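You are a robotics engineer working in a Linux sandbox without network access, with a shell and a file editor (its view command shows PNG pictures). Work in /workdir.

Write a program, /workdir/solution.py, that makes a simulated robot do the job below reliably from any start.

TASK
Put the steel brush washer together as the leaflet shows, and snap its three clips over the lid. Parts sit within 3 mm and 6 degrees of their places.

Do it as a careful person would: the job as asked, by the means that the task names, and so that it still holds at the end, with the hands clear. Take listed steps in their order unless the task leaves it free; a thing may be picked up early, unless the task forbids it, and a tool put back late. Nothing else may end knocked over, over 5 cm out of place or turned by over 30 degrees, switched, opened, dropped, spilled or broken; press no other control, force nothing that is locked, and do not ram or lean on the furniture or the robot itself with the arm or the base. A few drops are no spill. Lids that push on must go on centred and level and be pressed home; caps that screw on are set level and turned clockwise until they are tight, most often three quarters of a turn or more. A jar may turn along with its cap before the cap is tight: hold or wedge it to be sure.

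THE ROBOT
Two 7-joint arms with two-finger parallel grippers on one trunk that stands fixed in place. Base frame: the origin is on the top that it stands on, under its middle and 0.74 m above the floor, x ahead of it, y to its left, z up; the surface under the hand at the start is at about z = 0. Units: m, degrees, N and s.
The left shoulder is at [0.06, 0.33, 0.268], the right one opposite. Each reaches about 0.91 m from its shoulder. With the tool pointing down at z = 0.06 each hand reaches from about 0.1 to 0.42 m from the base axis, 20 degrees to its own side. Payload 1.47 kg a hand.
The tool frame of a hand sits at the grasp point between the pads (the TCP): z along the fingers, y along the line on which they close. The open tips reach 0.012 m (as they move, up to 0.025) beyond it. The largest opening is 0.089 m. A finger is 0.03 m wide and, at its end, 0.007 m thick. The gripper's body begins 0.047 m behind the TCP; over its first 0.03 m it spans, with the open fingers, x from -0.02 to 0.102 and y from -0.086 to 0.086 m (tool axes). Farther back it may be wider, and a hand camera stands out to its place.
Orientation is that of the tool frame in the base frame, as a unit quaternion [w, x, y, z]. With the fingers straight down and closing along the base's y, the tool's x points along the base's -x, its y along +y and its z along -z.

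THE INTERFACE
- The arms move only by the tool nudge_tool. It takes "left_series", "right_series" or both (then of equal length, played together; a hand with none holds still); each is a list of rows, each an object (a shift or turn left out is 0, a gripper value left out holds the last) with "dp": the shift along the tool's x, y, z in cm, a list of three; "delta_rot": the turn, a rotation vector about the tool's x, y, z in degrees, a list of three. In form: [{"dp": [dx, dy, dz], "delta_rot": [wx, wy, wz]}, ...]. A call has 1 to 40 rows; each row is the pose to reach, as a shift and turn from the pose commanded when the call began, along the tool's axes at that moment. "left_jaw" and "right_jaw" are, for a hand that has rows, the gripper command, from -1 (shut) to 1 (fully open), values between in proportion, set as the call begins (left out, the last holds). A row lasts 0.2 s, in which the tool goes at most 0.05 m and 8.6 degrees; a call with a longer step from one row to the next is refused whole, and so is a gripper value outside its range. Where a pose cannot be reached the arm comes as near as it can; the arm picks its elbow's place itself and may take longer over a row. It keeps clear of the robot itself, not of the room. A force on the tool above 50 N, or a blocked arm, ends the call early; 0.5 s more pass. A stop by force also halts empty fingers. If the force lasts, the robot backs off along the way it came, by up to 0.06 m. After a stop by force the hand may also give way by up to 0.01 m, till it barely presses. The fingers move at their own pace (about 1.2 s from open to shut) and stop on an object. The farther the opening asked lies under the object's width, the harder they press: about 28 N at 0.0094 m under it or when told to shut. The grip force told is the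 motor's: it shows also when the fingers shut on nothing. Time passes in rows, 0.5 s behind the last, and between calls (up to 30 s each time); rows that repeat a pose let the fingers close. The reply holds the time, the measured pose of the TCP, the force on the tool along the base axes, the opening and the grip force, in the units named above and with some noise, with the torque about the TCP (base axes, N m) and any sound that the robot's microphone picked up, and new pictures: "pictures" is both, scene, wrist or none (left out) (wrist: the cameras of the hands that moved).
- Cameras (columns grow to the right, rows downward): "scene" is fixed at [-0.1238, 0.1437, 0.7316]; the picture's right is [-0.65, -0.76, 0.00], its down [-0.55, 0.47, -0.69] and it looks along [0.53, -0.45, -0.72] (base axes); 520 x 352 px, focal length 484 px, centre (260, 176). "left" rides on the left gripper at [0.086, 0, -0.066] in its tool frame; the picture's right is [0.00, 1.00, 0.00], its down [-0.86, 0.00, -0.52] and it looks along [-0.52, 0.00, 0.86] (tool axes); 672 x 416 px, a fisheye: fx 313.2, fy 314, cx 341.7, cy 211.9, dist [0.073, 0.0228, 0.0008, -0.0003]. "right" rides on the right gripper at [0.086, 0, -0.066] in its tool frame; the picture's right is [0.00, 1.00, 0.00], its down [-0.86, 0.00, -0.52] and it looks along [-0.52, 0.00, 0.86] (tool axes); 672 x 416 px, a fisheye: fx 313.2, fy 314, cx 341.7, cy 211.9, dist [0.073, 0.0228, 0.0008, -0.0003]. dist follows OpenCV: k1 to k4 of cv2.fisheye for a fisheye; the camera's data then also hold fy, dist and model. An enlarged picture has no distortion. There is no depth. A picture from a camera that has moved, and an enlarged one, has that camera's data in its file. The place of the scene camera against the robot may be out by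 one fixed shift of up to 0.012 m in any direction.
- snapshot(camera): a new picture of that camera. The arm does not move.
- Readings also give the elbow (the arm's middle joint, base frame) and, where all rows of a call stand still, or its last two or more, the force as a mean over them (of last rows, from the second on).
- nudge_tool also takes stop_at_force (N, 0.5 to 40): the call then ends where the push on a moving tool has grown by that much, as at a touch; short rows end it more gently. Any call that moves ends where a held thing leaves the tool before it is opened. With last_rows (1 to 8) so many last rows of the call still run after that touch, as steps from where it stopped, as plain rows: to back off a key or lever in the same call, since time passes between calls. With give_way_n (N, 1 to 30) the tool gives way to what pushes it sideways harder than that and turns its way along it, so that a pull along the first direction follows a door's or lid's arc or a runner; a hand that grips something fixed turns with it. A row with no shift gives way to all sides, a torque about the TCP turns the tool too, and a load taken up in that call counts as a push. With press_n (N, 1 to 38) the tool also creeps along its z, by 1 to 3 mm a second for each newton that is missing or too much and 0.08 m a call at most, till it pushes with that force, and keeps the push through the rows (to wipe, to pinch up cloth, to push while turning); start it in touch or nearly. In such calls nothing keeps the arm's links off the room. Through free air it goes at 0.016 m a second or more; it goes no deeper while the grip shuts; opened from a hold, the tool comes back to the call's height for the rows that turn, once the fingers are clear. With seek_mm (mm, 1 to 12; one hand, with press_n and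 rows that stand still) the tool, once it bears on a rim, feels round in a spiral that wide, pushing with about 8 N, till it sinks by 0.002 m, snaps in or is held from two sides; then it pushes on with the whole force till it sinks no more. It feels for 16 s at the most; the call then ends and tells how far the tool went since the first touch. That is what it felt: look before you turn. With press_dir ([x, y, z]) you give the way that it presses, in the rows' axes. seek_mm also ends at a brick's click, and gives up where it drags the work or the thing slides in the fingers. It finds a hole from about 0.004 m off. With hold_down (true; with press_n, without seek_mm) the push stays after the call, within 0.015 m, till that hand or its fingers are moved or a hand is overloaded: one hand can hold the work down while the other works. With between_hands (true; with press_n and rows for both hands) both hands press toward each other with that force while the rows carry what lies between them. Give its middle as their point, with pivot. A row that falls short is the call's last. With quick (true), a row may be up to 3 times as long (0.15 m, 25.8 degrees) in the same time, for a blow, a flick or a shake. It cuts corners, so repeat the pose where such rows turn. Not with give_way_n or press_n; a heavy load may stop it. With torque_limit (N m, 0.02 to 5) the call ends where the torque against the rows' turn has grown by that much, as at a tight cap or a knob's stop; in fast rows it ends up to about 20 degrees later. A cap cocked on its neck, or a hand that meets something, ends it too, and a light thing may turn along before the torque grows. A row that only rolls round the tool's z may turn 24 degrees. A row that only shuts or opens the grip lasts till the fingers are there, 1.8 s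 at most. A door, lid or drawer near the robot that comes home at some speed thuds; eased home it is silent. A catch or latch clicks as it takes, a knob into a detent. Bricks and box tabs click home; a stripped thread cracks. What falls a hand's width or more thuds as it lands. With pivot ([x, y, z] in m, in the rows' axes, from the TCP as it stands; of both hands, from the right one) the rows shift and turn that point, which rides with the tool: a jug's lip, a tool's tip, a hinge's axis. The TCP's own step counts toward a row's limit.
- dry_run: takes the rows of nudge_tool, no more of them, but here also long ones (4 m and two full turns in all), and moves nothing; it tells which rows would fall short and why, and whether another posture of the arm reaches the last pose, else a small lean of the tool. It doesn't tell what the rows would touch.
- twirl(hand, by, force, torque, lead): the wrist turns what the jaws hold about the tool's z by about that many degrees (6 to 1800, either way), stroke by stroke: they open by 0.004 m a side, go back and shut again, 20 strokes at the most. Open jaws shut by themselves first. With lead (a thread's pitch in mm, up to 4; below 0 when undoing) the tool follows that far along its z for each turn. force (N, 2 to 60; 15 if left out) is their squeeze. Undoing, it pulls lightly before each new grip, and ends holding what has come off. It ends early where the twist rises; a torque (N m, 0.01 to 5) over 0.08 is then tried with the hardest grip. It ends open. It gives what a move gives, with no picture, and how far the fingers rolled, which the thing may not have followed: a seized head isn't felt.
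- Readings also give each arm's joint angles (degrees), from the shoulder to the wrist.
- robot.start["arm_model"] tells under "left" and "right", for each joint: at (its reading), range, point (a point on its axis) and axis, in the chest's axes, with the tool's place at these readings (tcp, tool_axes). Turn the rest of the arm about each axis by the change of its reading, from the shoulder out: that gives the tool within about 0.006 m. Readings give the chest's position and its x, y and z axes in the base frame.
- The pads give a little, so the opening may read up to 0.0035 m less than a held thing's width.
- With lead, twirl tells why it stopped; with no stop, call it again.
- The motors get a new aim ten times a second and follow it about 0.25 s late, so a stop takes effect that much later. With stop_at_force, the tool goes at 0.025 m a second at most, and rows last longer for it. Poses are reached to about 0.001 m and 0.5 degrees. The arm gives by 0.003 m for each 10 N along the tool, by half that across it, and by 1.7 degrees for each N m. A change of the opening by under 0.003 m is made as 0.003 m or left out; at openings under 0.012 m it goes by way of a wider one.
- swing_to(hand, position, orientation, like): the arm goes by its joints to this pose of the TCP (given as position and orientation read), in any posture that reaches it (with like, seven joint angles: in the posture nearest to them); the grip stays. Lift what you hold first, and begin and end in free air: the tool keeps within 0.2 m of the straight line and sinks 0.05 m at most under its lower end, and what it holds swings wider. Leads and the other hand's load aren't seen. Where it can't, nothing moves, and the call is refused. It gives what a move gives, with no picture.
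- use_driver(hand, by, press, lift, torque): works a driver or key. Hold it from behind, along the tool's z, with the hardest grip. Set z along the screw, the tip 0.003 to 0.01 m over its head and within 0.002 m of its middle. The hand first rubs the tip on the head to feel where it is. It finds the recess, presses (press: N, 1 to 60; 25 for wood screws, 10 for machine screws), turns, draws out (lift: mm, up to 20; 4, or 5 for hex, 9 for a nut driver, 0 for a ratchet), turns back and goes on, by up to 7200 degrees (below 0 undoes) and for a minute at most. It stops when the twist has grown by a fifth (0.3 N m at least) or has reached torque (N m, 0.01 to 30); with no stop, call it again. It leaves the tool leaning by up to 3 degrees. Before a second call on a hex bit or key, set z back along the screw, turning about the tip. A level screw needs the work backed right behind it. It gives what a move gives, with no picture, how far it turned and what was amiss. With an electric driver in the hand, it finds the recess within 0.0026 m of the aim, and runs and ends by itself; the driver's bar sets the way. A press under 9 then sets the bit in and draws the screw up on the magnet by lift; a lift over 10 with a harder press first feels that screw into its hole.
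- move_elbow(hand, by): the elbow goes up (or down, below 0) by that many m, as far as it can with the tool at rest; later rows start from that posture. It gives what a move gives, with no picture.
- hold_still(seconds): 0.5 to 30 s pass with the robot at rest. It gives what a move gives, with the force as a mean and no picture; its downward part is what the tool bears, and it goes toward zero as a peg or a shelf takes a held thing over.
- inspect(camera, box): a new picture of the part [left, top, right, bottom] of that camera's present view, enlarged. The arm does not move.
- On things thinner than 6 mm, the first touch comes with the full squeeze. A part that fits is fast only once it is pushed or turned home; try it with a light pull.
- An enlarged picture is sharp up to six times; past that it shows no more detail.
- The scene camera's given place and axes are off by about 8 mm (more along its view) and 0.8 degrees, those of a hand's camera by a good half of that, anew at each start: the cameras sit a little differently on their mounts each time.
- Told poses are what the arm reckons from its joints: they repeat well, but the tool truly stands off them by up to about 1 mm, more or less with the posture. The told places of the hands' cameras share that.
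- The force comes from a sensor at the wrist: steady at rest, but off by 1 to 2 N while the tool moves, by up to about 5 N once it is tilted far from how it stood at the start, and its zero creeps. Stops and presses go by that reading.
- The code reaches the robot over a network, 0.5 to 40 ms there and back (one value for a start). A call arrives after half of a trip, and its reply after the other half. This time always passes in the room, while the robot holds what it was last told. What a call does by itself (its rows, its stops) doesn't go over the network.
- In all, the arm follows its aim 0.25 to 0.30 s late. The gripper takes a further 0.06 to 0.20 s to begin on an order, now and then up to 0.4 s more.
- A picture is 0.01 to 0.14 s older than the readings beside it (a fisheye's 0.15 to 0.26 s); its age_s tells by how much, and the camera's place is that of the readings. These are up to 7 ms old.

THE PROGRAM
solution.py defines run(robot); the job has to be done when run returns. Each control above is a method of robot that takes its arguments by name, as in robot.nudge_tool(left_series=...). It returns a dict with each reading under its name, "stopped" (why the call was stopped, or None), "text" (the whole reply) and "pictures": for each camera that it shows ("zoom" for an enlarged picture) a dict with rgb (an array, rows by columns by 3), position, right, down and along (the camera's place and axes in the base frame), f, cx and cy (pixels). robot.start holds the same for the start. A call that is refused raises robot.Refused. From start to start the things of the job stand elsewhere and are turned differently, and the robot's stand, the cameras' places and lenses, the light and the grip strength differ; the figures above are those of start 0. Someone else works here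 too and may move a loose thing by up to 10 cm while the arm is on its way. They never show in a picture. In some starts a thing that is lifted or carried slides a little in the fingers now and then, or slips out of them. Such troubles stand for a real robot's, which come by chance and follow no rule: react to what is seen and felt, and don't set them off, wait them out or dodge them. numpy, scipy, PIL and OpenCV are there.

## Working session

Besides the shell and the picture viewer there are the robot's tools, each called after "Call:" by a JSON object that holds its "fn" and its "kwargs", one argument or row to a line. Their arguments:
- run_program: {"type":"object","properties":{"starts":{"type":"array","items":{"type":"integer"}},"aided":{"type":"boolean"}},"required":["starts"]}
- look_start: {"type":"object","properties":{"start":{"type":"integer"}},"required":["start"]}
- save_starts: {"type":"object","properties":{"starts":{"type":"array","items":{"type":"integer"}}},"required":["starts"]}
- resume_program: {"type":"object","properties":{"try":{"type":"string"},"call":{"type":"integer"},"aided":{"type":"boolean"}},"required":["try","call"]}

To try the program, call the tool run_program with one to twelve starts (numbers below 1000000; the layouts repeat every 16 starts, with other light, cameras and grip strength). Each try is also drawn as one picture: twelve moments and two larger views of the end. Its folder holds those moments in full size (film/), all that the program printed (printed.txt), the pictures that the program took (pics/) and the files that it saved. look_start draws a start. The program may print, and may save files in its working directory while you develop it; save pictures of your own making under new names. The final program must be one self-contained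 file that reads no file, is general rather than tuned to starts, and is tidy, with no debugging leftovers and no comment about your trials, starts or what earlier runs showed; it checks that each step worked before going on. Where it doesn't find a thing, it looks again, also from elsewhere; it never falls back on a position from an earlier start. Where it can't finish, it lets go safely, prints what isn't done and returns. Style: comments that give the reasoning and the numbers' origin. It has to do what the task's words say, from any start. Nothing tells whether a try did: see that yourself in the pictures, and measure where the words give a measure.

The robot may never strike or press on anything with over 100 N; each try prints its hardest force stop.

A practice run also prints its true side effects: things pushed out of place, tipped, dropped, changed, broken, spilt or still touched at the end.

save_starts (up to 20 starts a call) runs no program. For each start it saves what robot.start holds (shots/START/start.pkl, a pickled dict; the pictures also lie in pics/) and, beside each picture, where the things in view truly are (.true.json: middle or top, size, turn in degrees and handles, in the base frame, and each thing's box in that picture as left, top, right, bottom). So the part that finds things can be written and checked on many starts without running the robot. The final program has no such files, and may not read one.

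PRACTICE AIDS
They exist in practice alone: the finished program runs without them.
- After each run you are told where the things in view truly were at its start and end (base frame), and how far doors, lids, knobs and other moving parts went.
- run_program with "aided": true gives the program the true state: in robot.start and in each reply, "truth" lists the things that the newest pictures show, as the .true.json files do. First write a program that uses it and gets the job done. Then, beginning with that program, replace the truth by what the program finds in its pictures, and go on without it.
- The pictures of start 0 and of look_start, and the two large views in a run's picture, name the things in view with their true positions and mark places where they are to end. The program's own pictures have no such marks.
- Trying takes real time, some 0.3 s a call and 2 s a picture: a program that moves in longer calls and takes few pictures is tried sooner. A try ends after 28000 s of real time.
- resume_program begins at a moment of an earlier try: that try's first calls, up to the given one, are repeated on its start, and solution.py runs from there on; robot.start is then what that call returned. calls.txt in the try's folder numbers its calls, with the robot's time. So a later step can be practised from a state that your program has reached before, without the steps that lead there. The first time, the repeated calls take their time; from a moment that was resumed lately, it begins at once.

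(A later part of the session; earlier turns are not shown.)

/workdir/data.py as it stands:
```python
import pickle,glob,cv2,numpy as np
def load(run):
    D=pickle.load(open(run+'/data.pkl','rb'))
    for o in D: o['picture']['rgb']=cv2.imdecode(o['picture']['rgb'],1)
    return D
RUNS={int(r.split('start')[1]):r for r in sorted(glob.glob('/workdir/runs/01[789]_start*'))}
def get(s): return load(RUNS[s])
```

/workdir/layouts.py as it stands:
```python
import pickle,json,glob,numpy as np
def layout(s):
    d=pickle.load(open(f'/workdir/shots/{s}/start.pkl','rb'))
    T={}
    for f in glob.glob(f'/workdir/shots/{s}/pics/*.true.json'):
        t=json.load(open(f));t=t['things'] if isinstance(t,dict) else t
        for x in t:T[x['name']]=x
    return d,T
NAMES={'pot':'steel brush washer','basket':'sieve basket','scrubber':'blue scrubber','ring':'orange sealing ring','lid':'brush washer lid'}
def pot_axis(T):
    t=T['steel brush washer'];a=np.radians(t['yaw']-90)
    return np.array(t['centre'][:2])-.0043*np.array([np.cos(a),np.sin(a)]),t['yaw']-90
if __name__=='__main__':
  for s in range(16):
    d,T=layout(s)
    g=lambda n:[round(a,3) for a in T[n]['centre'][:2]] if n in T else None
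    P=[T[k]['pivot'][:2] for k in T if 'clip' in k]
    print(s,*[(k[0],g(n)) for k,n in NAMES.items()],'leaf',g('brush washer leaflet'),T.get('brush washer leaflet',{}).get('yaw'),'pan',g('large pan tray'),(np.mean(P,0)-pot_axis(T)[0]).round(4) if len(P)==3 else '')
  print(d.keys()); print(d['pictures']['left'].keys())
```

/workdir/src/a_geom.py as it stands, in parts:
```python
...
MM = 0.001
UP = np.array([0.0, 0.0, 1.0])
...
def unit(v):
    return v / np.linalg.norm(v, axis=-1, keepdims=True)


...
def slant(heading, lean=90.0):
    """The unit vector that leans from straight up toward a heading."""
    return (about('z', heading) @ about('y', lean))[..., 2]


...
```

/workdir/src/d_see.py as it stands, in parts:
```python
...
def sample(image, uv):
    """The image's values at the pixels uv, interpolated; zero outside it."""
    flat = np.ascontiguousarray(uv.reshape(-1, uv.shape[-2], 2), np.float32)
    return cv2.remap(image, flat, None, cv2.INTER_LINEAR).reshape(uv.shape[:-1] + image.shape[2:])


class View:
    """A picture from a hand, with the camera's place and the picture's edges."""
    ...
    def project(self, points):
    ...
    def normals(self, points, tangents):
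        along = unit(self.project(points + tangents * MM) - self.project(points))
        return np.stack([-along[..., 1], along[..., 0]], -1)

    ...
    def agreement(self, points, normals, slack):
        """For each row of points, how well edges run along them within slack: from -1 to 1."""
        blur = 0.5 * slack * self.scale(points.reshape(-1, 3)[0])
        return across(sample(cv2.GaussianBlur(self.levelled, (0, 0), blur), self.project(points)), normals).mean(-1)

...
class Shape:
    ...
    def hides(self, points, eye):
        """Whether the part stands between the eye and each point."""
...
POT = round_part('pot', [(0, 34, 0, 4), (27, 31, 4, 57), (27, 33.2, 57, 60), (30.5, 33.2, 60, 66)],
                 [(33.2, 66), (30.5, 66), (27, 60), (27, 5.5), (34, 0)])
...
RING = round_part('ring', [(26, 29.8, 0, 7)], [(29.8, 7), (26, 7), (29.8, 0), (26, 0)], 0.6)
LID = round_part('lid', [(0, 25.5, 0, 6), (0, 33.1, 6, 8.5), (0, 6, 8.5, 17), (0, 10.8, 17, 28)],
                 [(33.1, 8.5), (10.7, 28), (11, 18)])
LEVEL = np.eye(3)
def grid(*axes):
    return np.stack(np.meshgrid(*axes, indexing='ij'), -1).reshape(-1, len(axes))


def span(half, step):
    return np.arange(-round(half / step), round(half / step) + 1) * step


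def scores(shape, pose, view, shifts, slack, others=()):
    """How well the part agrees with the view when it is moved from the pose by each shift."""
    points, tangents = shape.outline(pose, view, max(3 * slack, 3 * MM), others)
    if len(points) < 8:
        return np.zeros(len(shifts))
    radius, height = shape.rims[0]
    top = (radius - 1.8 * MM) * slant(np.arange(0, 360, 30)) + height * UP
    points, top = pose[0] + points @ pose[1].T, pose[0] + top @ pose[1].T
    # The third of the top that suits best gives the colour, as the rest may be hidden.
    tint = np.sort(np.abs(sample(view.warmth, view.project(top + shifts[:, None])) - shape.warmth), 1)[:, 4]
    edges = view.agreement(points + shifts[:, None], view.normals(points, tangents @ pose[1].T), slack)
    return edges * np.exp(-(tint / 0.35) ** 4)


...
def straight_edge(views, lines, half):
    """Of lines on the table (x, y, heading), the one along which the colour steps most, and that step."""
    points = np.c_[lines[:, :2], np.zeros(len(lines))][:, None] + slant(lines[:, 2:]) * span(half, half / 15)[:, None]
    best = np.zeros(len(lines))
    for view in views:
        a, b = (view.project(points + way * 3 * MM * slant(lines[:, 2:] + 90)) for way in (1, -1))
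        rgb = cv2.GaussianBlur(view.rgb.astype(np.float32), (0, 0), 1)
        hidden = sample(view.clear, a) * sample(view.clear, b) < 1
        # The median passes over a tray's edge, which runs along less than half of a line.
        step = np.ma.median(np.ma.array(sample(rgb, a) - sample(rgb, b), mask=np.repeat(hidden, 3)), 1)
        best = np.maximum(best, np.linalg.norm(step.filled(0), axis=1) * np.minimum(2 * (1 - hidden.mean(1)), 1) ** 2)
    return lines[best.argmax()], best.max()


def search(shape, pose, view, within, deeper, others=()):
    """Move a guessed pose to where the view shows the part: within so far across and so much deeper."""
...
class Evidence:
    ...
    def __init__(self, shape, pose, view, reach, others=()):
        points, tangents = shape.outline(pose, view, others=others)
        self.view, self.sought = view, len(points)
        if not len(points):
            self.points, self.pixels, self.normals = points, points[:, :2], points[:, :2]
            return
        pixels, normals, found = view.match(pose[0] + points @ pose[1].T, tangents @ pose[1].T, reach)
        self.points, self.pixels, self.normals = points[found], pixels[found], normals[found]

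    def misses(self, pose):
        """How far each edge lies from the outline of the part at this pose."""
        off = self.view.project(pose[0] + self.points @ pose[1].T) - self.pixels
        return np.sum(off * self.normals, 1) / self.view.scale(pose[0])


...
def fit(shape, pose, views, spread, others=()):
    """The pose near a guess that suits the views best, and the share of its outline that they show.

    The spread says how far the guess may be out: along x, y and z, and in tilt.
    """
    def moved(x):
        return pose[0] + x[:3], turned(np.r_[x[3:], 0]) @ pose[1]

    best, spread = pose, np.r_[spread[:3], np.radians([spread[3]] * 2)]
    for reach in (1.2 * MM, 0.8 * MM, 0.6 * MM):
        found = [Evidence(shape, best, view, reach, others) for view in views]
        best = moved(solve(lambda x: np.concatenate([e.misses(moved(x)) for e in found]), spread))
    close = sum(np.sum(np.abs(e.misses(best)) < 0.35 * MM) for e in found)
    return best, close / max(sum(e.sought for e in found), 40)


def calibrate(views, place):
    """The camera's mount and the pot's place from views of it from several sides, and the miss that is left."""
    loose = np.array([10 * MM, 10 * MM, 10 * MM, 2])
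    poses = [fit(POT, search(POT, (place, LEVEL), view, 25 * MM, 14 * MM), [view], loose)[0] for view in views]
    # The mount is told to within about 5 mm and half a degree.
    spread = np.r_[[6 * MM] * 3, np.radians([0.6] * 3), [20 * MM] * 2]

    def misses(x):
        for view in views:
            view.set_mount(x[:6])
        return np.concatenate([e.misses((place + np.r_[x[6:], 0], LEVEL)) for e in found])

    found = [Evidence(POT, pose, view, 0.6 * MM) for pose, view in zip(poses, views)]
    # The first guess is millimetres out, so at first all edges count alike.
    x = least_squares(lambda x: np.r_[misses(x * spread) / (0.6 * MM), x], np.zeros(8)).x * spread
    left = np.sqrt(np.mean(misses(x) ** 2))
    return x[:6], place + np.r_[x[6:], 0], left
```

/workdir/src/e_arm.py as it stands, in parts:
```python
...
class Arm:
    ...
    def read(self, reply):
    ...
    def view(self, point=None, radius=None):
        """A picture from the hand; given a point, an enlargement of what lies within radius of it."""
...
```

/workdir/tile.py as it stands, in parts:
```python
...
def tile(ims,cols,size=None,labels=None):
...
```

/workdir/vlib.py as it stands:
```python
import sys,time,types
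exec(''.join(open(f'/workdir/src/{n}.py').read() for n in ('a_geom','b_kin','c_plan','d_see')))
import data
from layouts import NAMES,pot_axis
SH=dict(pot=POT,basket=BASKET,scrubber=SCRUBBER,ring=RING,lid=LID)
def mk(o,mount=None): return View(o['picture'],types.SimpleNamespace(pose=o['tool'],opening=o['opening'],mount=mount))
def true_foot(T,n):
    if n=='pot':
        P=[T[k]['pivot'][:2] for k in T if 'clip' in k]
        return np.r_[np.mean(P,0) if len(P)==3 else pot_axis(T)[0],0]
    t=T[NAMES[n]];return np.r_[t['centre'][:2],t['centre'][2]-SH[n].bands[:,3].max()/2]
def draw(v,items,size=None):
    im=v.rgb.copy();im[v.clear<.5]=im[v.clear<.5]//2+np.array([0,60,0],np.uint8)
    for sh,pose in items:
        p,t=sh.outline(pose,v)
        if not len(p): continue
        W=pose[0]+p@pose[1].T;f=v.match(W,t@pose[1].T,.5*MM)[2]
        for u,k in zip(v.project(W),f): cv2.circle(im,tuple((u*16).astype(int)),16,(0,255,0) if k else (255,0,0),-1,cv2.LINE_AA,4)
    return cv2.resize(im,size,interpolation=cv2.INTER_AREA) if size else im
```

```bash
cd /workdir && export OMP_NUM_THREADS=1 OPENBLAS_NUM_THREADS=1 && python - <<'E'
s=open('src/d_see.py').read()
a=s.index("        # The median passes over a tray's edge");b=s.index("    return lines[best.argmax()]")
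s=s[:a]+'''        step = np.where(hidden, np.inf, np.linalg.norm(sample(rgb, a) - sample(rgb, b), axis=-1))
        # Over two thirds of what can be seen must show the step, which a tray's edge is too short for.
        seen = np.sum(~hidden, 1)
        least = np.sort(step, 1)[np.arange(len(lines)), (0.3 * seen).astype(int)]
        best = np.maximum(best, np.where(seen > 0.45 * hidden.shape[1], least, 0))
'''+s[b:]
s+='''

# A clip hinges on the pot's side. Its arm ends in a hook, which points inward, and a red tab.
HINGE_RADIUS, HINGE_HEIGHT, CLIP_WIDTH, CLIP_OPEN = 0.039, 0.042, 0.015, 115
CORNER, HOOK, TAB = np.array([(28.5, 0), (28.5, -8.5), (32.3, 8.2)]) * MM   # along the arm, and outward


def on_clip(pot, heading, angle, along, outward, aside=0.0):
    """A point of the clip at a heading round the pot, opened by an angle."""
    angle = np.radians(angle)
    radius = HINGE_RADIUS + along * np.sin(angle) + outward * np.cos(angle)
    height = HINGE_HEIGHT + along * np.cos(angle) - outward * np.sin(angle)
    return (pot + radius[..., None] * slant(heading) + height[..., None] * UP
            + np.asarray(aside)[..., None] * slant(heading + 90))


def clip_scores(view, washer, pot, headings, angles, slack):
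    """How well the view agrees with a clip at each heading and angle: edges found less edges missed."""
    half = CLIP_WIDTH / 2
    sides = [(np.r_[a, y], np.r_[b, y]) for a, b in ((CORNER / 7, CORNER), (CORNER, HOOK), (CORNER, TAB))
             for y in (-half, half)]
    lines = sides + [(np.r_[end, -half], np.r_[end, half]) for end in (CORNER, HOOK, TAB)]
    spots, ways = [], []
    for a, b in lines:
        spots.append(np.linspace(a, b, int(np.linalg.norm(b - a) / (2 * MM)) + 2)[1:-1])
        ways.append(np.tile(unit(b - a), (len(spots[-1]), 1)))
    spots, ways = np.vstack(spots), np.vstack(ways)
    face = np.array([np.r_[CORNER + s * (TAB - CORNER), y] for s in (0.3, 0.55, 0.8) for y in span(0.005, 0.0025)])
    heading, angle = grid(headings, angles).T[:, :, None]
    points, ahead, face = (on_clip(pot, heading, angle, *v.T) for v in (spots, spots + ways * MM, face))
    hidden = washer.hides((points - pot).reshape(-1, 3), view.position - pot).reshape(points.shape[:2])
    seen = ~hidden * sample(view.clear, view.project(points))
    edges = view.agreement(points, view.normals(points, (ahead - points) / MM), slack)
    red = sample(view.warmth, view.project(face)) > 0.35
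    return (np.sum(seen * (edges - 0.15), 1) + 0.5 * red.sum(1)).reshape(len(headings), -1)


def read_clips(view, washer, pot):
    """The headings and angles of the three clips, and how well each is seen."""
    thirds = np.array([0, 120, 240])
    angles = np.arange(1.0, CLIP_OPEN + 1, 3)
    coarse = clip_scores(view, washer, pot, np.arange(0, 360, 2.0), angles, 1.0 * MM).max(1)
    headings = 2 * coarse.reshape(3, -1).sum(0).argmax() + span(2, 0.5)
    angles = np.arange(-1.0, CLIP_OPEN + 1)
    fine = np.array([clip_scores(view, washer, pot, headings + third, angles, 0.6 * MM) for third in thirds])
    best = fine.max(2).sum(0).argmax()
    return headings[best] + thirds, angles[fine[:, best].argmax(1)], fine[:, best].max(1)
'''
s=s.replace('''        """For each row of points, how well edges run along them within slack: from -1 to 1."""''','''        """For each point, how well an edge runs past it within slack: from -1 to 1."""''')
s=s.replace("self.project(points)), normals).mean(-1)","self.project(points)), normals)")
s=s.replace("return edges * np.exp(","return edges.mean(1) * np.exp(")
open('src/d_see.py','w').write(s)
E
cat > v7.py <<'E'
from vlib import *
np.set_printoptions(precision=2,suppress=True,linewidth=200)
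for s in map(int,sys.argv[1:]):
    D=data.get(s);T={};t0=time.time()
    for o in D: T={**T,**o['truth']}
    O=[o for o in D if o['tag']=='pot'];V=[mk(o) for o in O];P=true_foot(T,'pot')
    m,p,left=calibrate(V,P);out=''
    for v in V:
        h,a,sc=read_clips(v,POT,p);out+='| %.1f %s %s'%((h[0]-pot_axis(T)[1]+60)%120-60,a,sc.round())
    F=''
    for n in SH:
        b=(0,)
        for o in D:
            if o['tag'] in SH and o['tag']!=n:
                v=mk(o,m if o['side']==O[0]['side'] else None);g=(true_foot(T,o['tag'])*[1,1,0]+UP*(.012 if n=='ring' else .002),LEVEL)
                pose,sup=fit(SH[n],search(SH[n],g,v,.012,.009),[v],np.array([.01,.01,.01,2]))
                b=max(b,(sup,o['tag']))
        F+=' %s:%.2f@%s'%(n[0],b[0],b[1][0])
    print(s,out,F,'t%.0f'%(time.time()-t0),flush=True)
E
(python v7.py 0 1 2 3 4 5; python v6.py 10 11 2| cut -c1-40) > /tmp/a.txt & python v7.py 6 7 8 9 10 11 12 > /tmp/b.txt; wait; cat /tmp/a.txt /tmp/b.txt
```

```text
0 | -0.5 [115. 102. 115.] [16. 20. 20.]| -0.5 [115. 115.  84.] [21. 16. 28.]| 0.0 [115.  97. 101.] [19. 18. 26.]  p:0.24@l b:0.49@p s:0.27@p r:0.28@b l:0.65@p t6
1 | 0.5 [100. 115. 115.] [11. 12. 24.]| 0.0 [ 97. 114. 107.] [ 9. 13. 23.]| 0.5 [115. 100. 114.] [ 9. 12. 26.]  p:0.31@b b:0.36@l s:0.26@r r:0.23@b l:0.65@b t6
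2 | -1.5 [115. 115. 102.] [13. 14. 22.]| -0.5 [115. 115. 104.] [19. 18. 24.]| -1.0 [115. 115. 115.] [21. 21. 25.]  p:0.26@b b:0.43@p s:0.23@p r:0.39@l l:0.67@b t7
3 | 0.0 [102. 101. 115.] [ 9. 17. 21.]| 0.0 [103. 115. 115.] [ 7. 21. 17.]| -0.5 [103.  99.  99.] [10.  5. 18.]  p:0.35@b b:0.34@l s:0.30@b r:0.38@l l:0.64@b t6
4 | 0.0 [103. 115. 115.] [16. 20. 19.]| 0.0 [115. 115. 105.] [21. 16. 27.]| 0.0 [115. 115. 114.] [25. 16. 29.]  p:0.31@b b:0.45@p s:0.26@p r:0.28@s l:0.65@b t6
5 | 1.0 [115. 103. 115.] [20. 20. 21.]| 0.5 [115. 115. 106.] [25. 20. 28.]| 0.5 [115. 115. 115.] [27. 12. 25.]  p:0.35@b b:0.42@p s:0.28@r r:0.29@b l:0.66@p t6
10 wall 0 s24 card 3 -4 s81 | r e4 0.74/
11 wall -6 s31 card 13 6 s76 | r e6 0.85
2 wall 6 s52 card 4 4 s76 | r e5 0.85/0.
6 | -0.5 [102. 115. 100.] [14. 23. 23.]| 0.5 [115. 115. 104.] [18. 22. 24.]| 0.0 [ 99. 115. 115.] [22. 21. 23.]  p:0.27@l b:0.51@l s:0.25@l r:0.27@b l:0.68@b t6
7 | 0.0 [ 97. 115. 102.] [12. 29. 20.]| 0.0 [115. 115. 115.] [16. 19. 15.]| 0.0 [111. 115. 115.] [15. 14. 22.]  p:0.33@b b:0.52@l s:0.23@p r:0.40@l l:0.67@b t6
8 | -0.5 [115. 102. 115.] [ 4. 20. 17.]| -0.5 [ 97. 115. 104.] [ 9.  8. 23.]| -0.5 [115.  98. 102.] [10.  3. 27.]  p:0.30@b b:0.40@p s:0.27@r r:0.41@l l:0.64@b t6
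9 | 0.5 [ 97. 115. 104.] [11. 24. 22.]| 1.0 [115.  23. 115.] [16. 17. 14.]| 1.0 [115. 102. 115.] [20. 11. 21.]  p:0.30@b b:0.39@p s:0.30@p r:0.26@l l:0.63@b t7
10 | 0.0 [103. 103. 113.] [10. 14.  7.]| 0.0 [115.  97. 104.] [ 7. 12. 22.]| 0.5 [97. 96. 99.] [ 5. 14. 23.]  p:0.23@l b:0.42@p s:0.28@r r:0.39@l l:0.67@b t6
11 | -1.5 [115. 115. 100.] [ 9. 18. 16.]| -1.0 [115. 115. 106.] [33. 17. 27.]| -0.5 [115.  96. 103.] [30. 16. 26.]  p:0.30@b b:0.41@l s:0.28@p r:0.32@l l:0.66@b t6
12 | -0.5 [115. 115. 115.] [10. 23. 18.]| -1.0 [ 98. 115. 104.] [14. 15. 23.]| -0.5 [115. 115. 102.] [11. 11. 27.]  p:0.31@b b:0.41@l s:0.24@b r:0.40@l l:0.67@b t8
```

```bash
cd /workdir && export OMP_NUM_THREADS=1 OPENBLAS_NUM_THREADS=1 && ls runs/014_start2/pics runs/016_start2/pics | tr '\n' ' ' && cat > v8.py <<'E'
from vlib import *
rows=[]
for s in (5,11):
    D=data.get(s);T={}
    for o in D: T={**T,**o['truth']}
    O=[o for o in D if o['tag']=='pot'];V=[mk(o) for o in O];P=true_foot(T,'pot')
    m,p,left=calibrate(V,P);row=[]
    for v in V[:1]:
        h,a,sc=read_clips(v,POT,p)
        for hh in h:
            c=v.project(on_clip(p,hh,np.array(115.),np.array(.018),np.array(0.)));k=4;half=100
            M=np.array([[k,0,-k*(c[0]-half/1.6)],[0,k,-k*(c[1]-half/1.6)]]);im=cv2.warpAffine(v.rgb,M,(500,500),flags=cv2.INTER_CUBIC)
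            for pt,col in((CORNER*0,(0,0,255)),(CORNER,(0,255,0)),(HOOK,(255,255,0)),(TAB,(255,0,0))):
                for y in(-.0075,0,.0075):
                    u=v.project(on_clip(p,hh,np.array(115.),*pt,y));cv2.circle(im,tuple((M@[*u,1]).astype(int)),3,col,-1)
            row.append(im)
    rows.append(np.hstack(row))
cv2.imwrite('pics/v8.png',np.vstack(rows)[...,::-1])
E
python v8.py
```

```text
runs/014_start2/pics: 145_right.json 145_right.png 145_scene.json 145_scene.png 147_right.json 147_right.png 148_zoom.json 148_zoom.png 149_zoom.json 149_zoom.png  runs/016_start2/pics: 146_right.json 146_right.png 146_scene.json 146_scene.png 158_left.json 158_left.png 158_scene.json 158_scene.png 159_left.json 159_left.png 159_right.json 159_right.png 160_left.json 160_left.png 161_zoom.json 161_zoom.png 162_left.json 162_left.png 162_right.json 162_right.png 163_left.json 163_left.png 163_right.json 163_right.png 164_left.json 164_left.png 164_right.json 164_right.png 165_left.json 165_left.png 165_right.json 165_right.png 166_left.json 166_left.png 167_zoom.json 167_zoom.png 168_left.json 168_left.png 168_right.json 168_right.png 169_left.json 169_left.png 169_right.json 169_right.png 170_left.json 170_left.png 170_right.json 170_right.png 171_left.json 171_left.png 171_right.json 171_right.png 173_left.json 173_left.png 174_zoom.json 174_zoom.png 175_left.json 175_left.png 175_right.json 175_right.png 176_left.json 176_left.png 176_right.json 176_right.png 177_left.json 177_left.png 177_right.json 177_right.png 178_left.json 178_left.png 178_right.json 178_right.png 179_left.json 179_left.png 180_zoom.json 180_zoom.png 181_left.json 181_left.png 182_zoom.json 182_zoom.png 183_left.json 183_left.png 183_right.json 183_right.png 183_scene.json 183_scene.png 184_left.json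 184_left.png 185_zoom.json 185_zoom.png 
```

View /workdir/pics/v8.png

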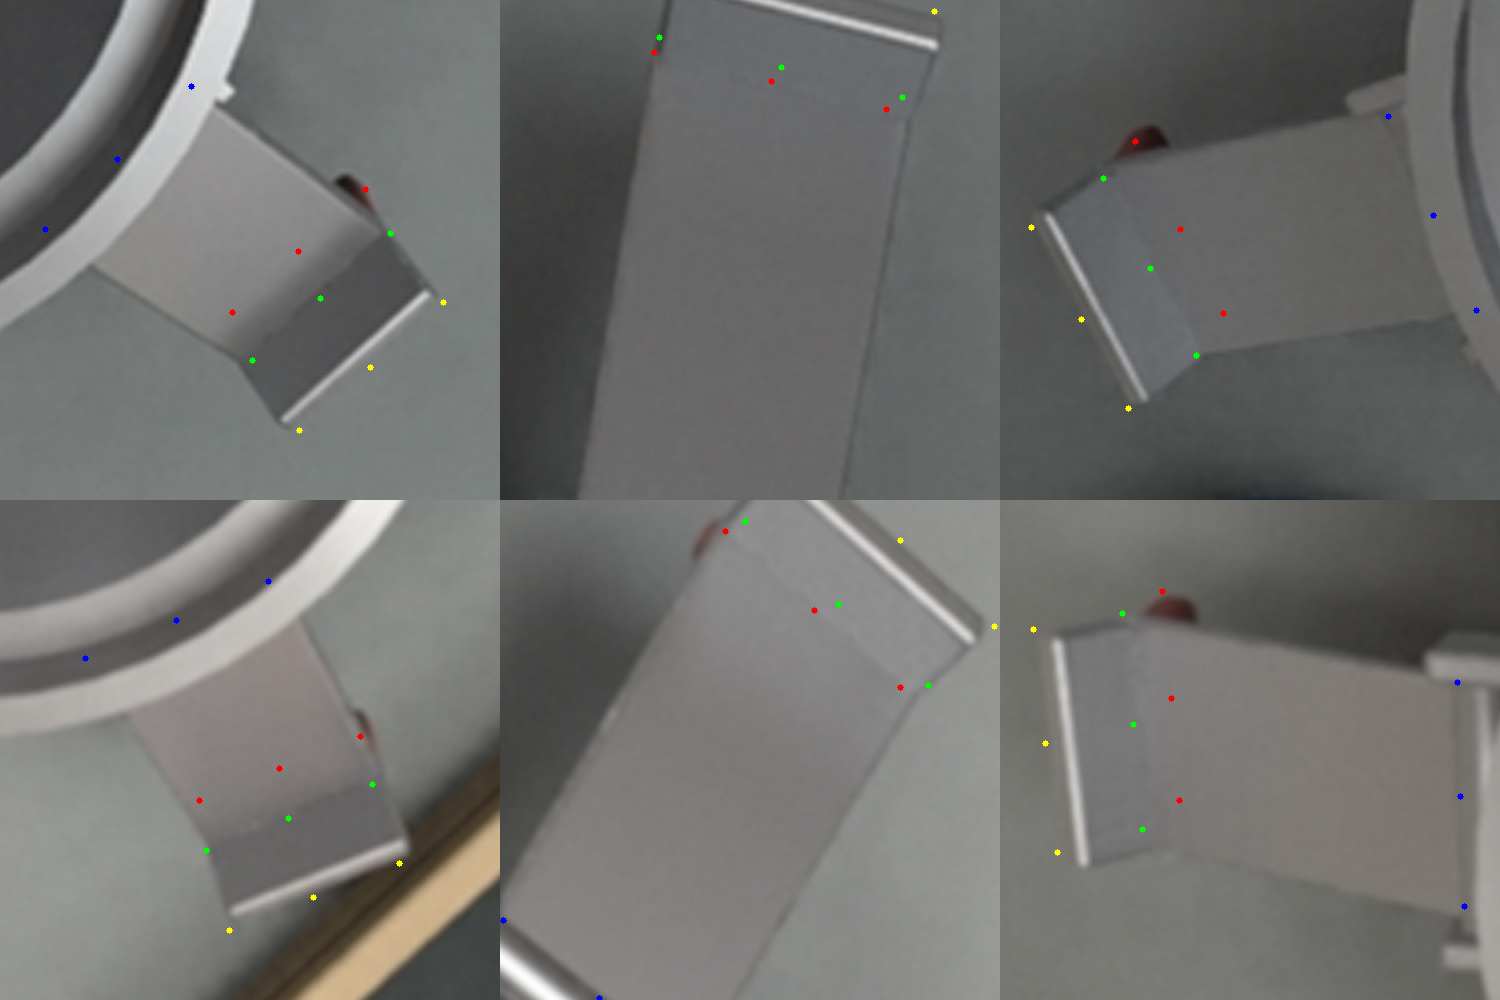

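```bash
cd /workdir && export OMP_NUM_THREADS=1 OPENBLAS_NUM_THREADS=1 && cat > v9.py <<'E'
from vlib import *
import json
D=data.get(2);O=[o for o in D if o['tag']=='pot'];m,p,left=calibrate([mk(o) for o in O],true_foot(D[-1]['truth'],'pot'))
def pic(f,m):
    P={k:np.array(v) if isinstance(v,list) else v for k,v in json.load(open(f+'.json')).items()};P['rgb']=cv2.imread(f+'.png')[...,::-1].copy()
    return View(P,types.SimpleNamespace(pose=(np.array([0,0,9.]),np.eye(3)),opening=.08,mount=m))
row=[];pot=np.array([.2888,-.0608,0])
for f in('148','149'):
    v=pic(f'runs/014_start2/pics/{f}_zoom',m);im=v.rgb.copy()
    for pt,col in((CORNER*0,(0,0,255)),(CORNER,(0,255,0)),(HOOK,(255,255,0)),(TAB,(255,0,0))):
        for y in(-.0075,.0075):
            u=v.project(on_clip(pot,163.9,np.array(7.2),*pt,y));cv2.circle(im,tuple(u.astype(int)),3,col,-1)
    for r,z in((33.1,68.5),(33.2,57)):
        for u in v.project(pot+r*MM*slant(np.arange(0,360,4))+z*MM*UP): cv2.circle(im,tuple(u.astype(int)),1,(255,0,255),-1)
    row.append(cv2.resize(im,(800,800)))
cv2.imwrite('pics/v8.png',np.hstack(row)[...,::-1])
E
python v9.py
```

```text
(no output)
```

View /workdir/pics/v8.png

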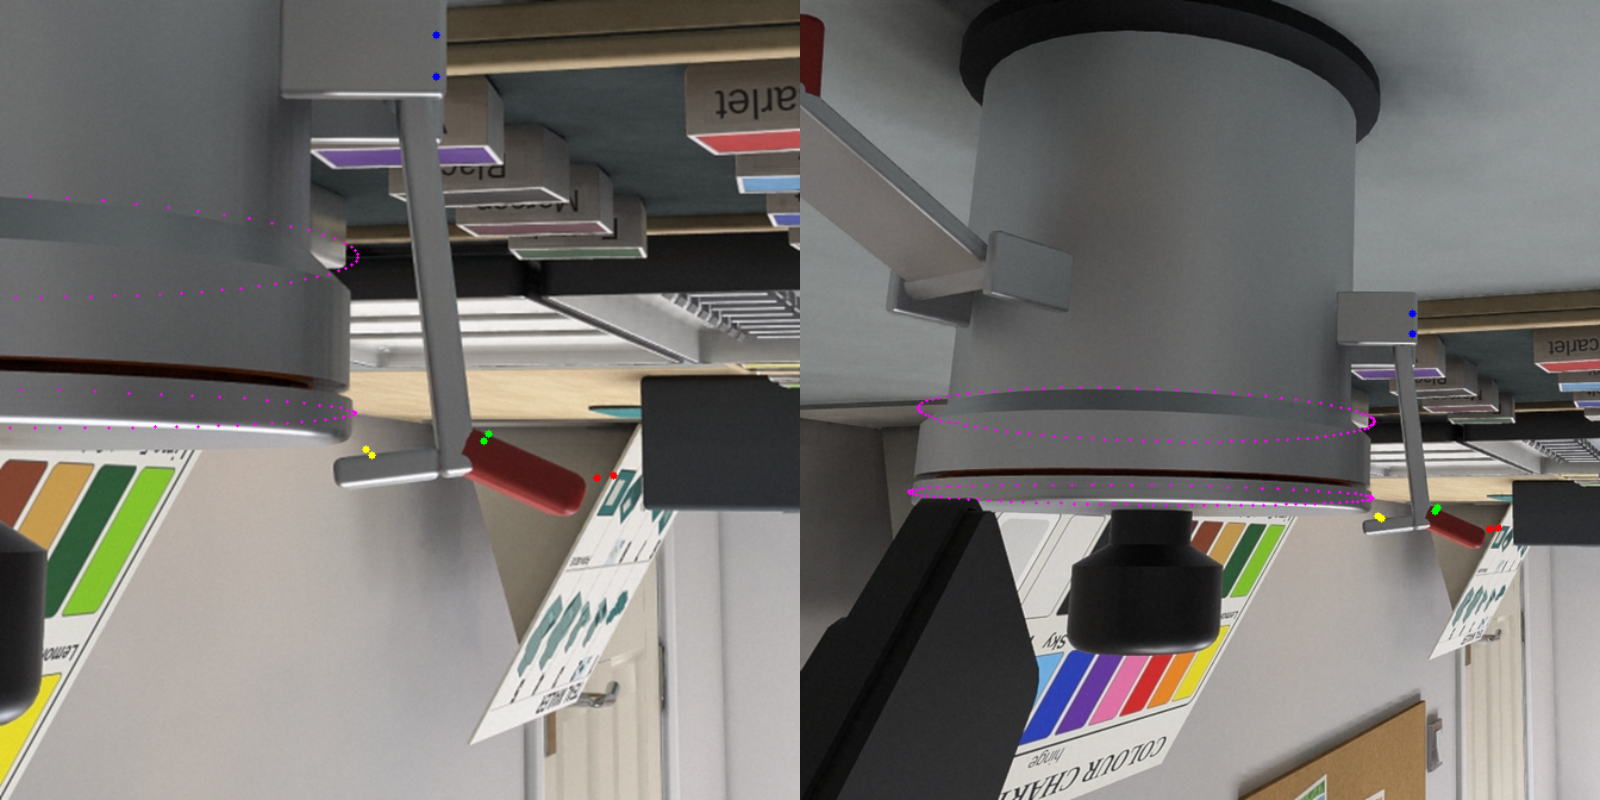

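```bash
cd /workdir && export OMP_NUM_THREADS=1 OPENBLAS_NUM_THREADS=1 && python - <<'E'
import data,numpy as np
from layouts import *
r=[];z=[];c=[]
for s in range(16):
    T={}
    for o in data.get(s): T.update(o['truth'])
    P=np.array([T[k]['pivot'] for k in T if 'clip' in k]);C=np.array([T[k]['centre'] for k in T if 'clip' in k])
    if len(P)==3: r+=list(np.linalg.norm((P-P.mean(0))[:,:2],axis=1));z+=list(P[:,2]);c+=list(np.linalg.norm((C-P.mean(0))[:,:2],axis=1))
print(np.mean(r),np.mean(z),np.mean(c),T['first toggle clip'],T['steel brush washer'])
E
```

```text
0.037221714230872636 0.042 0.05505830647494115 {'name': 'first toggle clip', 'centre': [0.39, -0.047, 0.033], 'handles': [[0.389, -0.039, 0.024]], 'moves': 'turns', 'axis': [-0.99, -0.17, 0.0], 'pivot': [0.393, -0.065, 0.042], 'now': 115.0, 'shut_open': [0.0, 115.0]} {'name': 'steel brush washer', 'centre': [0.399, -0.098, 0.033], 'size': [0.08, 0.074, 0.066], 'yaw': -170.0, 'tilt': 0, 'foot_top_z': [0.0, 0.066]}
```

```bash
cd /workdir && export OMP_NUM_THREADS=1 OPENBLAS_NUM_THREADS=1 && python - <<'E'
s=open('src/d_see.py').read()
s=s.replace("= 0.039, 0.042, 0.015, 115","= 0.0372, 0.042, 0.015, 115").replace("[(28.5, 0), (28.5, -8.5), (32.3, 8.2)]","[(29.5, 0), (29.5, -8.7), (33, 8.7)]")
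a=s.index("    half = CLIP_WIDTH / 2");b=s.index("def read_clips")
s=s[:a]+'''    half = CLIP_WIDTH / 2
    lines = [(np.r_[a, y], np.r_[b, y]) for a, b in ((CORNER / 7, CORNER), (CORNER, HOOK)) for y in (-half, half)]
    lines.append((np.r_[HOOK, -half], np.r_[HOOK, half]))
    spots, ways = [], []
    for a, b in lines:
        spots.append(np.linspace(a, b, int(np.linalg.norm(b - a) / (1.5 * MM)) + 2)[1:-1])
        ways.append(np.tile(unit(b - a), (len(spots[-1]), 1)))
    spots, ways = np.vstack(spots), np.vstack(ways)
    # Red counts for the clip on the tab, and against it just off either end of the tab.
    share, aside = grid([-0.15, 0.3, 0.5, 0.7, 0.9, 1.15], span(0.006, 0.003)).T
    tab = np.c_[CORNER + share[:, None] * (TAB - CORNER), aside]
    heading, angle = grid(headings, angles).T[:, :, None]
    points, ahead, tab = (on_clip(pot, heading, angle, *v.T) for v in (spots, spots + ways * MM, tab))
    hidden = washer.hides((points - pot).reshape(-1, 3), view.position - pot).reshape(points.shape[:2])
    seen = ~hidden * sample(view.clear, view.project(points))
    edges = view.agreement(points, view.normals(points, (ahead - points) / MM), slack)
    red = np.clip((sample(view.warmth, view.project(tab)) - 0.2) / 0.2, 0, 1) * np.where(abs(share - 0.5) < 0.5, 1, -1)
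    return (np.sum(seen * (edges - 0.1), 1) + red.sum(1)).reshape(len(headings), -1)


'''+s[b:]
a=s.index("    close = sum(np.sum(np.abs(e.misses(best))");b=s.index("def calibrate")
s=s[:a]+'''    # Each rim counts alike, since some other round thing may well match one of them.
    sought = np.concatenate([e.sought for e in found])
    close = np.concatenate([e.points[np.abs(e.misses(best)) < 0.4 * MM] for e in found])
    counts = np.array([[np.sum(np.isclose(np.hypot(*v[:, :2].T), r) & np.isclose(v[:, 2], z)) for v in (close, sought)]
                       for r, z in shape.rims])
    weight = np.minimum(counts[:, 1], 15)
    return best, np.sum(weight * counts[:, 0] / np.maximum(counts[:, 1], 1)) / max(weight.sum(), 25)


'''+s[b:]
s=s.replace("self.view, self.sought = view, len(points)","self.view, self.sought = view, points")
s=s.replace("(0, 25.5, 0, 6), (0, 33.1, 6, 8.5), (0, 6, 8.5, 17)","(0, 25.5, 0, 7), (0, 33.1, 7, 8.5), (0, 6, 8.5, 17)")
open('src/d_see.py','w').write(s)
E
(python v7.py 0 1 2 3 4 5 13 14) > /tmp/a.txt & python v7.py 6 7 8 9 10 11 12 15 > /tmp/b.txt; wait; cat /tmp/a.txt /tmp/b.txt; python v2.py 0 1 3 8 10 12 | cut -c1-200
```

```text
0 | -0.5 [115. 109. 114.] [21. 28. 34.]| -0.5 [114. 113.  92.] [27. 26. 35.]| -0.5 [115. 115. 115.] [25. 25. 31.]  p:0.23@l b:0.45@l s:0.29@l r:0.27@l l:0.41@p t6
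1 | 0.0 [115. 115. 114.] [25. 25. 34.]| 0.5 [115. 110. 115.] [16. 24. 36.]| 0.5 [115. 115. 115.] [16. 14. 39.]  p:0.32@b b:0.34@l s:0.27@b r:0.24@p l:0.37@b t5
2 | -1.0 [115. 114. 113.] [20. 27. 30.]| -0.5 [115. 114. 107.] [32. 22. 37.]| -1.0 [114. 114. 115.] [28. 24. 41.]  p:0.34@r b:0.37@p s:0.22@r r:0.32@l l:0.44@b t6
3 | 0.0 [115. 108. 114.] [27. 24. 29.]| 0.0 [115. 115. 114.] [13. 32. 34.]| 0.0 [115. 115. 115.] [11. 22. 26.]  p:0.37@b b:0.33@l s:0.33@b r:0.39@l l:0.34@b t6
4 | 0.0 [113. 111. 114.] [18. 31. 37.]| 0.0 [115. 114. 106.] [31. 24. 38.]| 0.0 [115. 113. 114.] [32. 21. 40.]  p:0.33@b b:0.43@p s:0.24@p r:0.31@s l:0.35@b t6
5 | 0.5 [115. 115. 113.] [29. 30. 34.]| 0.5 [114. 114. 115.] [31. 32. 36.]| 0.5 [113. 115. 115.] [35. 24. 36.]  p:0.36@b b:0.40@p s:0.31@r r:0.34@b l:0.38@p t6
13 | 0.5 [114. 113. 114.] [34. 28. 27.]| 0.5 [ 35. 115. 115.] [14. 24. 29.]| 0.5 [115. 115. 115.] [11. 30. 27.]  p:0.14@r b:0.46@l s:0.29@b r:0.35@l l:0.39@b t5
14 | 0.0 [113. 114. 115.] [24. 35. 34.]| 0.0 [115. 113.  94.] [22. 31. 40.]| 0.0 [115. 115. 114.] [24. 23. 40.]  p:0.17@s b:0.40@l s:0.32@r r:0.35@b l:0.48@b t6
6 | 0.0 [115. 114. 113.] [21. 35. 35.]| 0.0 [115.  38. 114.] [29. 27. 39.]| 0.0 [113. 115. 115.] [28. 26. 42.]  p:0.24@l b:0.58@l s:0.29@b r:0.29@b l:0.46@b t6
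7 | 0.0 [115. 114. 113.] [19. 40. 33.]| 0.0 [115. 115. 115.] [29. 22. 36.]| 0.0 [113. 115. 115.] [29. 17. 39.]  p:0.33@b b:0.50@l s:0.23@b r:0.35@l l:0.43@b t5
8 | -0.5 [115. 115. 113.] [16. 32. 24.]| -0.5 [115. 115. 110.] [14. 22. 31.]| 0.0 [115. 115. 115.] [16. 12. 36.]  p:0.30@b b:0.42@p s:0.30@r r:0.37@l l:0.34@b t6
9 | 1.0 [115. 114. 115.] [21. 33. 32.]| 1.0 [115.  25. 111.] [29. 20. 24.]| 1.0 [115. 115. 114.] [30. 13. 35.]  p:0.35@r b:0.35@p s:0.30@p r:0.31@l l:0.39@b t6
10 | -0.5 [115. 115. 115.] [11. 22. 25.]| -0.5 [115. 115. 115.] [21. 18. 33.]| -0.5 [115. 115. 115.] [19. 20. 32.]  p:0.21@l b:0.42@p s:0.31@r r:0.33@l l:0.40@b t5
11 | -1.0 [114. 115. 115.] [17. 29. 29.]| -1.0 [113. 115. 115.] [39. 25. 39.]| -1.0 [113. 113. 115.] [38. 21. 38.]  p:0.29@b b:0.41@l s:0.31@r r:0.32@l l:0.38@b t5
12 | -0.5 [115. 115. 114.] [22. 36. 29.]| -0.5 [115. 113. 115.] [22. 23. 36.]| -0.5 [115. 115. 111.] [19. 20. 38.]  p:0.32@b b:0.39@l s:0.24@r r:0.35@l l:0.43@b t6
15 | -0.5 [114. 115. 115.] [33. 27. 26.]| -0.5 [115. 111. 115.] [25. 27. 34.]| -0.5 [115. 115. 115.] [24. 21. 29.]  p:0.23@l b:0.38@l s:0.29@r r:0.37@b l:0.36@b t6
0 right mount [-5.07  5.63  4.1 ] [ 0.48 -0.13  0.44] pot err [0.12 0.22] left 0.14 sup 0.86 t 0.6
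     | b [0.6 0.1 0.2] t0.2 s0.90 | s [ 0.1 -0.6 -0.4] t0.1 s0.92 | r* [ 2.8  5.4 -0.6] t0.4 s0.95 | l [ 0.1 -0.1 -0.4] t0.2 s0.92
1 left mount [ 0.65  5.68 -4.96] [ 0.24 -0.15 -0.21] pot err [0.16 1.18] left 0.16 sup 0.84 t 0.6
     | b [-0.3  1.   0.5] t0.3 s0.81 | s* [-0.6 -2.6  4. ] t0.3 s0.87 | r* [-1.  -2.6  4. ] t0.1 s0.92 | l* [-2.  -0.3  3.8] t2.8 s0.93
3 left mount [ 2.52 -1.86  9.31] [-0.18 -0.21 -0.33] pot err [ 0.54 -1.22] left 0.29 sup 0.74 t 0.6
     | b [ 1.  -1.  -0.5] t0.2 s0.92 | s [ 1.3 -0.9 -0.7] t0.5 s0.87 | r* [ 0.8  1.7 -7.4] t0.3 s0.88 | l* [ 1.3  3.3 -7.8] t3.5 s0.89
8 left mount [ 0.21 -4.8   2.  ] [ 0.5  -0.49 -0.02] pot err [0.39 0.28] left 0.19 sup 0.74 t 0.6
     | b [ 1.2  0.7 -0. ] t0.7 s0.85 | s* [-0.3 -2.5 -5.3] t0.2 s0.74 | r* [-0.4 -1.2 -4.9] t0.2 s0.90 | l [ 1.3  0.4 -1.2] t1.0 s0.92
10 right mount [1.07 1.68 1.96] [-0.01 -0.03 -0.36] pot err [ 0.45 -0.13] left 0.17 sup 0.82 t 0.6
     | b [0.3 0.2 0.1] t0.6 s0.79 | s* [-3.8  1.8  6.4] t0.1 s0.92 | r* [-1.4 -3.5  6.9] t0.2 s0.92 | l [ 0.2 -0.1 -0.9] t0.7 s0.91
12 left mount [0.76 2.29 0.71] [ 0.13 -0.37  0.98] pot err [-0.02 -1.16] left 0.15 sup 0.85 t 0.6
     | b [ 0.5 -0.9 -0.3] t0.3 s0.86 | s [-0.  -0.7 -0.4] t0.1 s0.74 | r* [ 3.2  0.8 -1.3] t0.3 s0.94 | l* [-2.  -2.1 -2.3] t0.8 s0.92
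```

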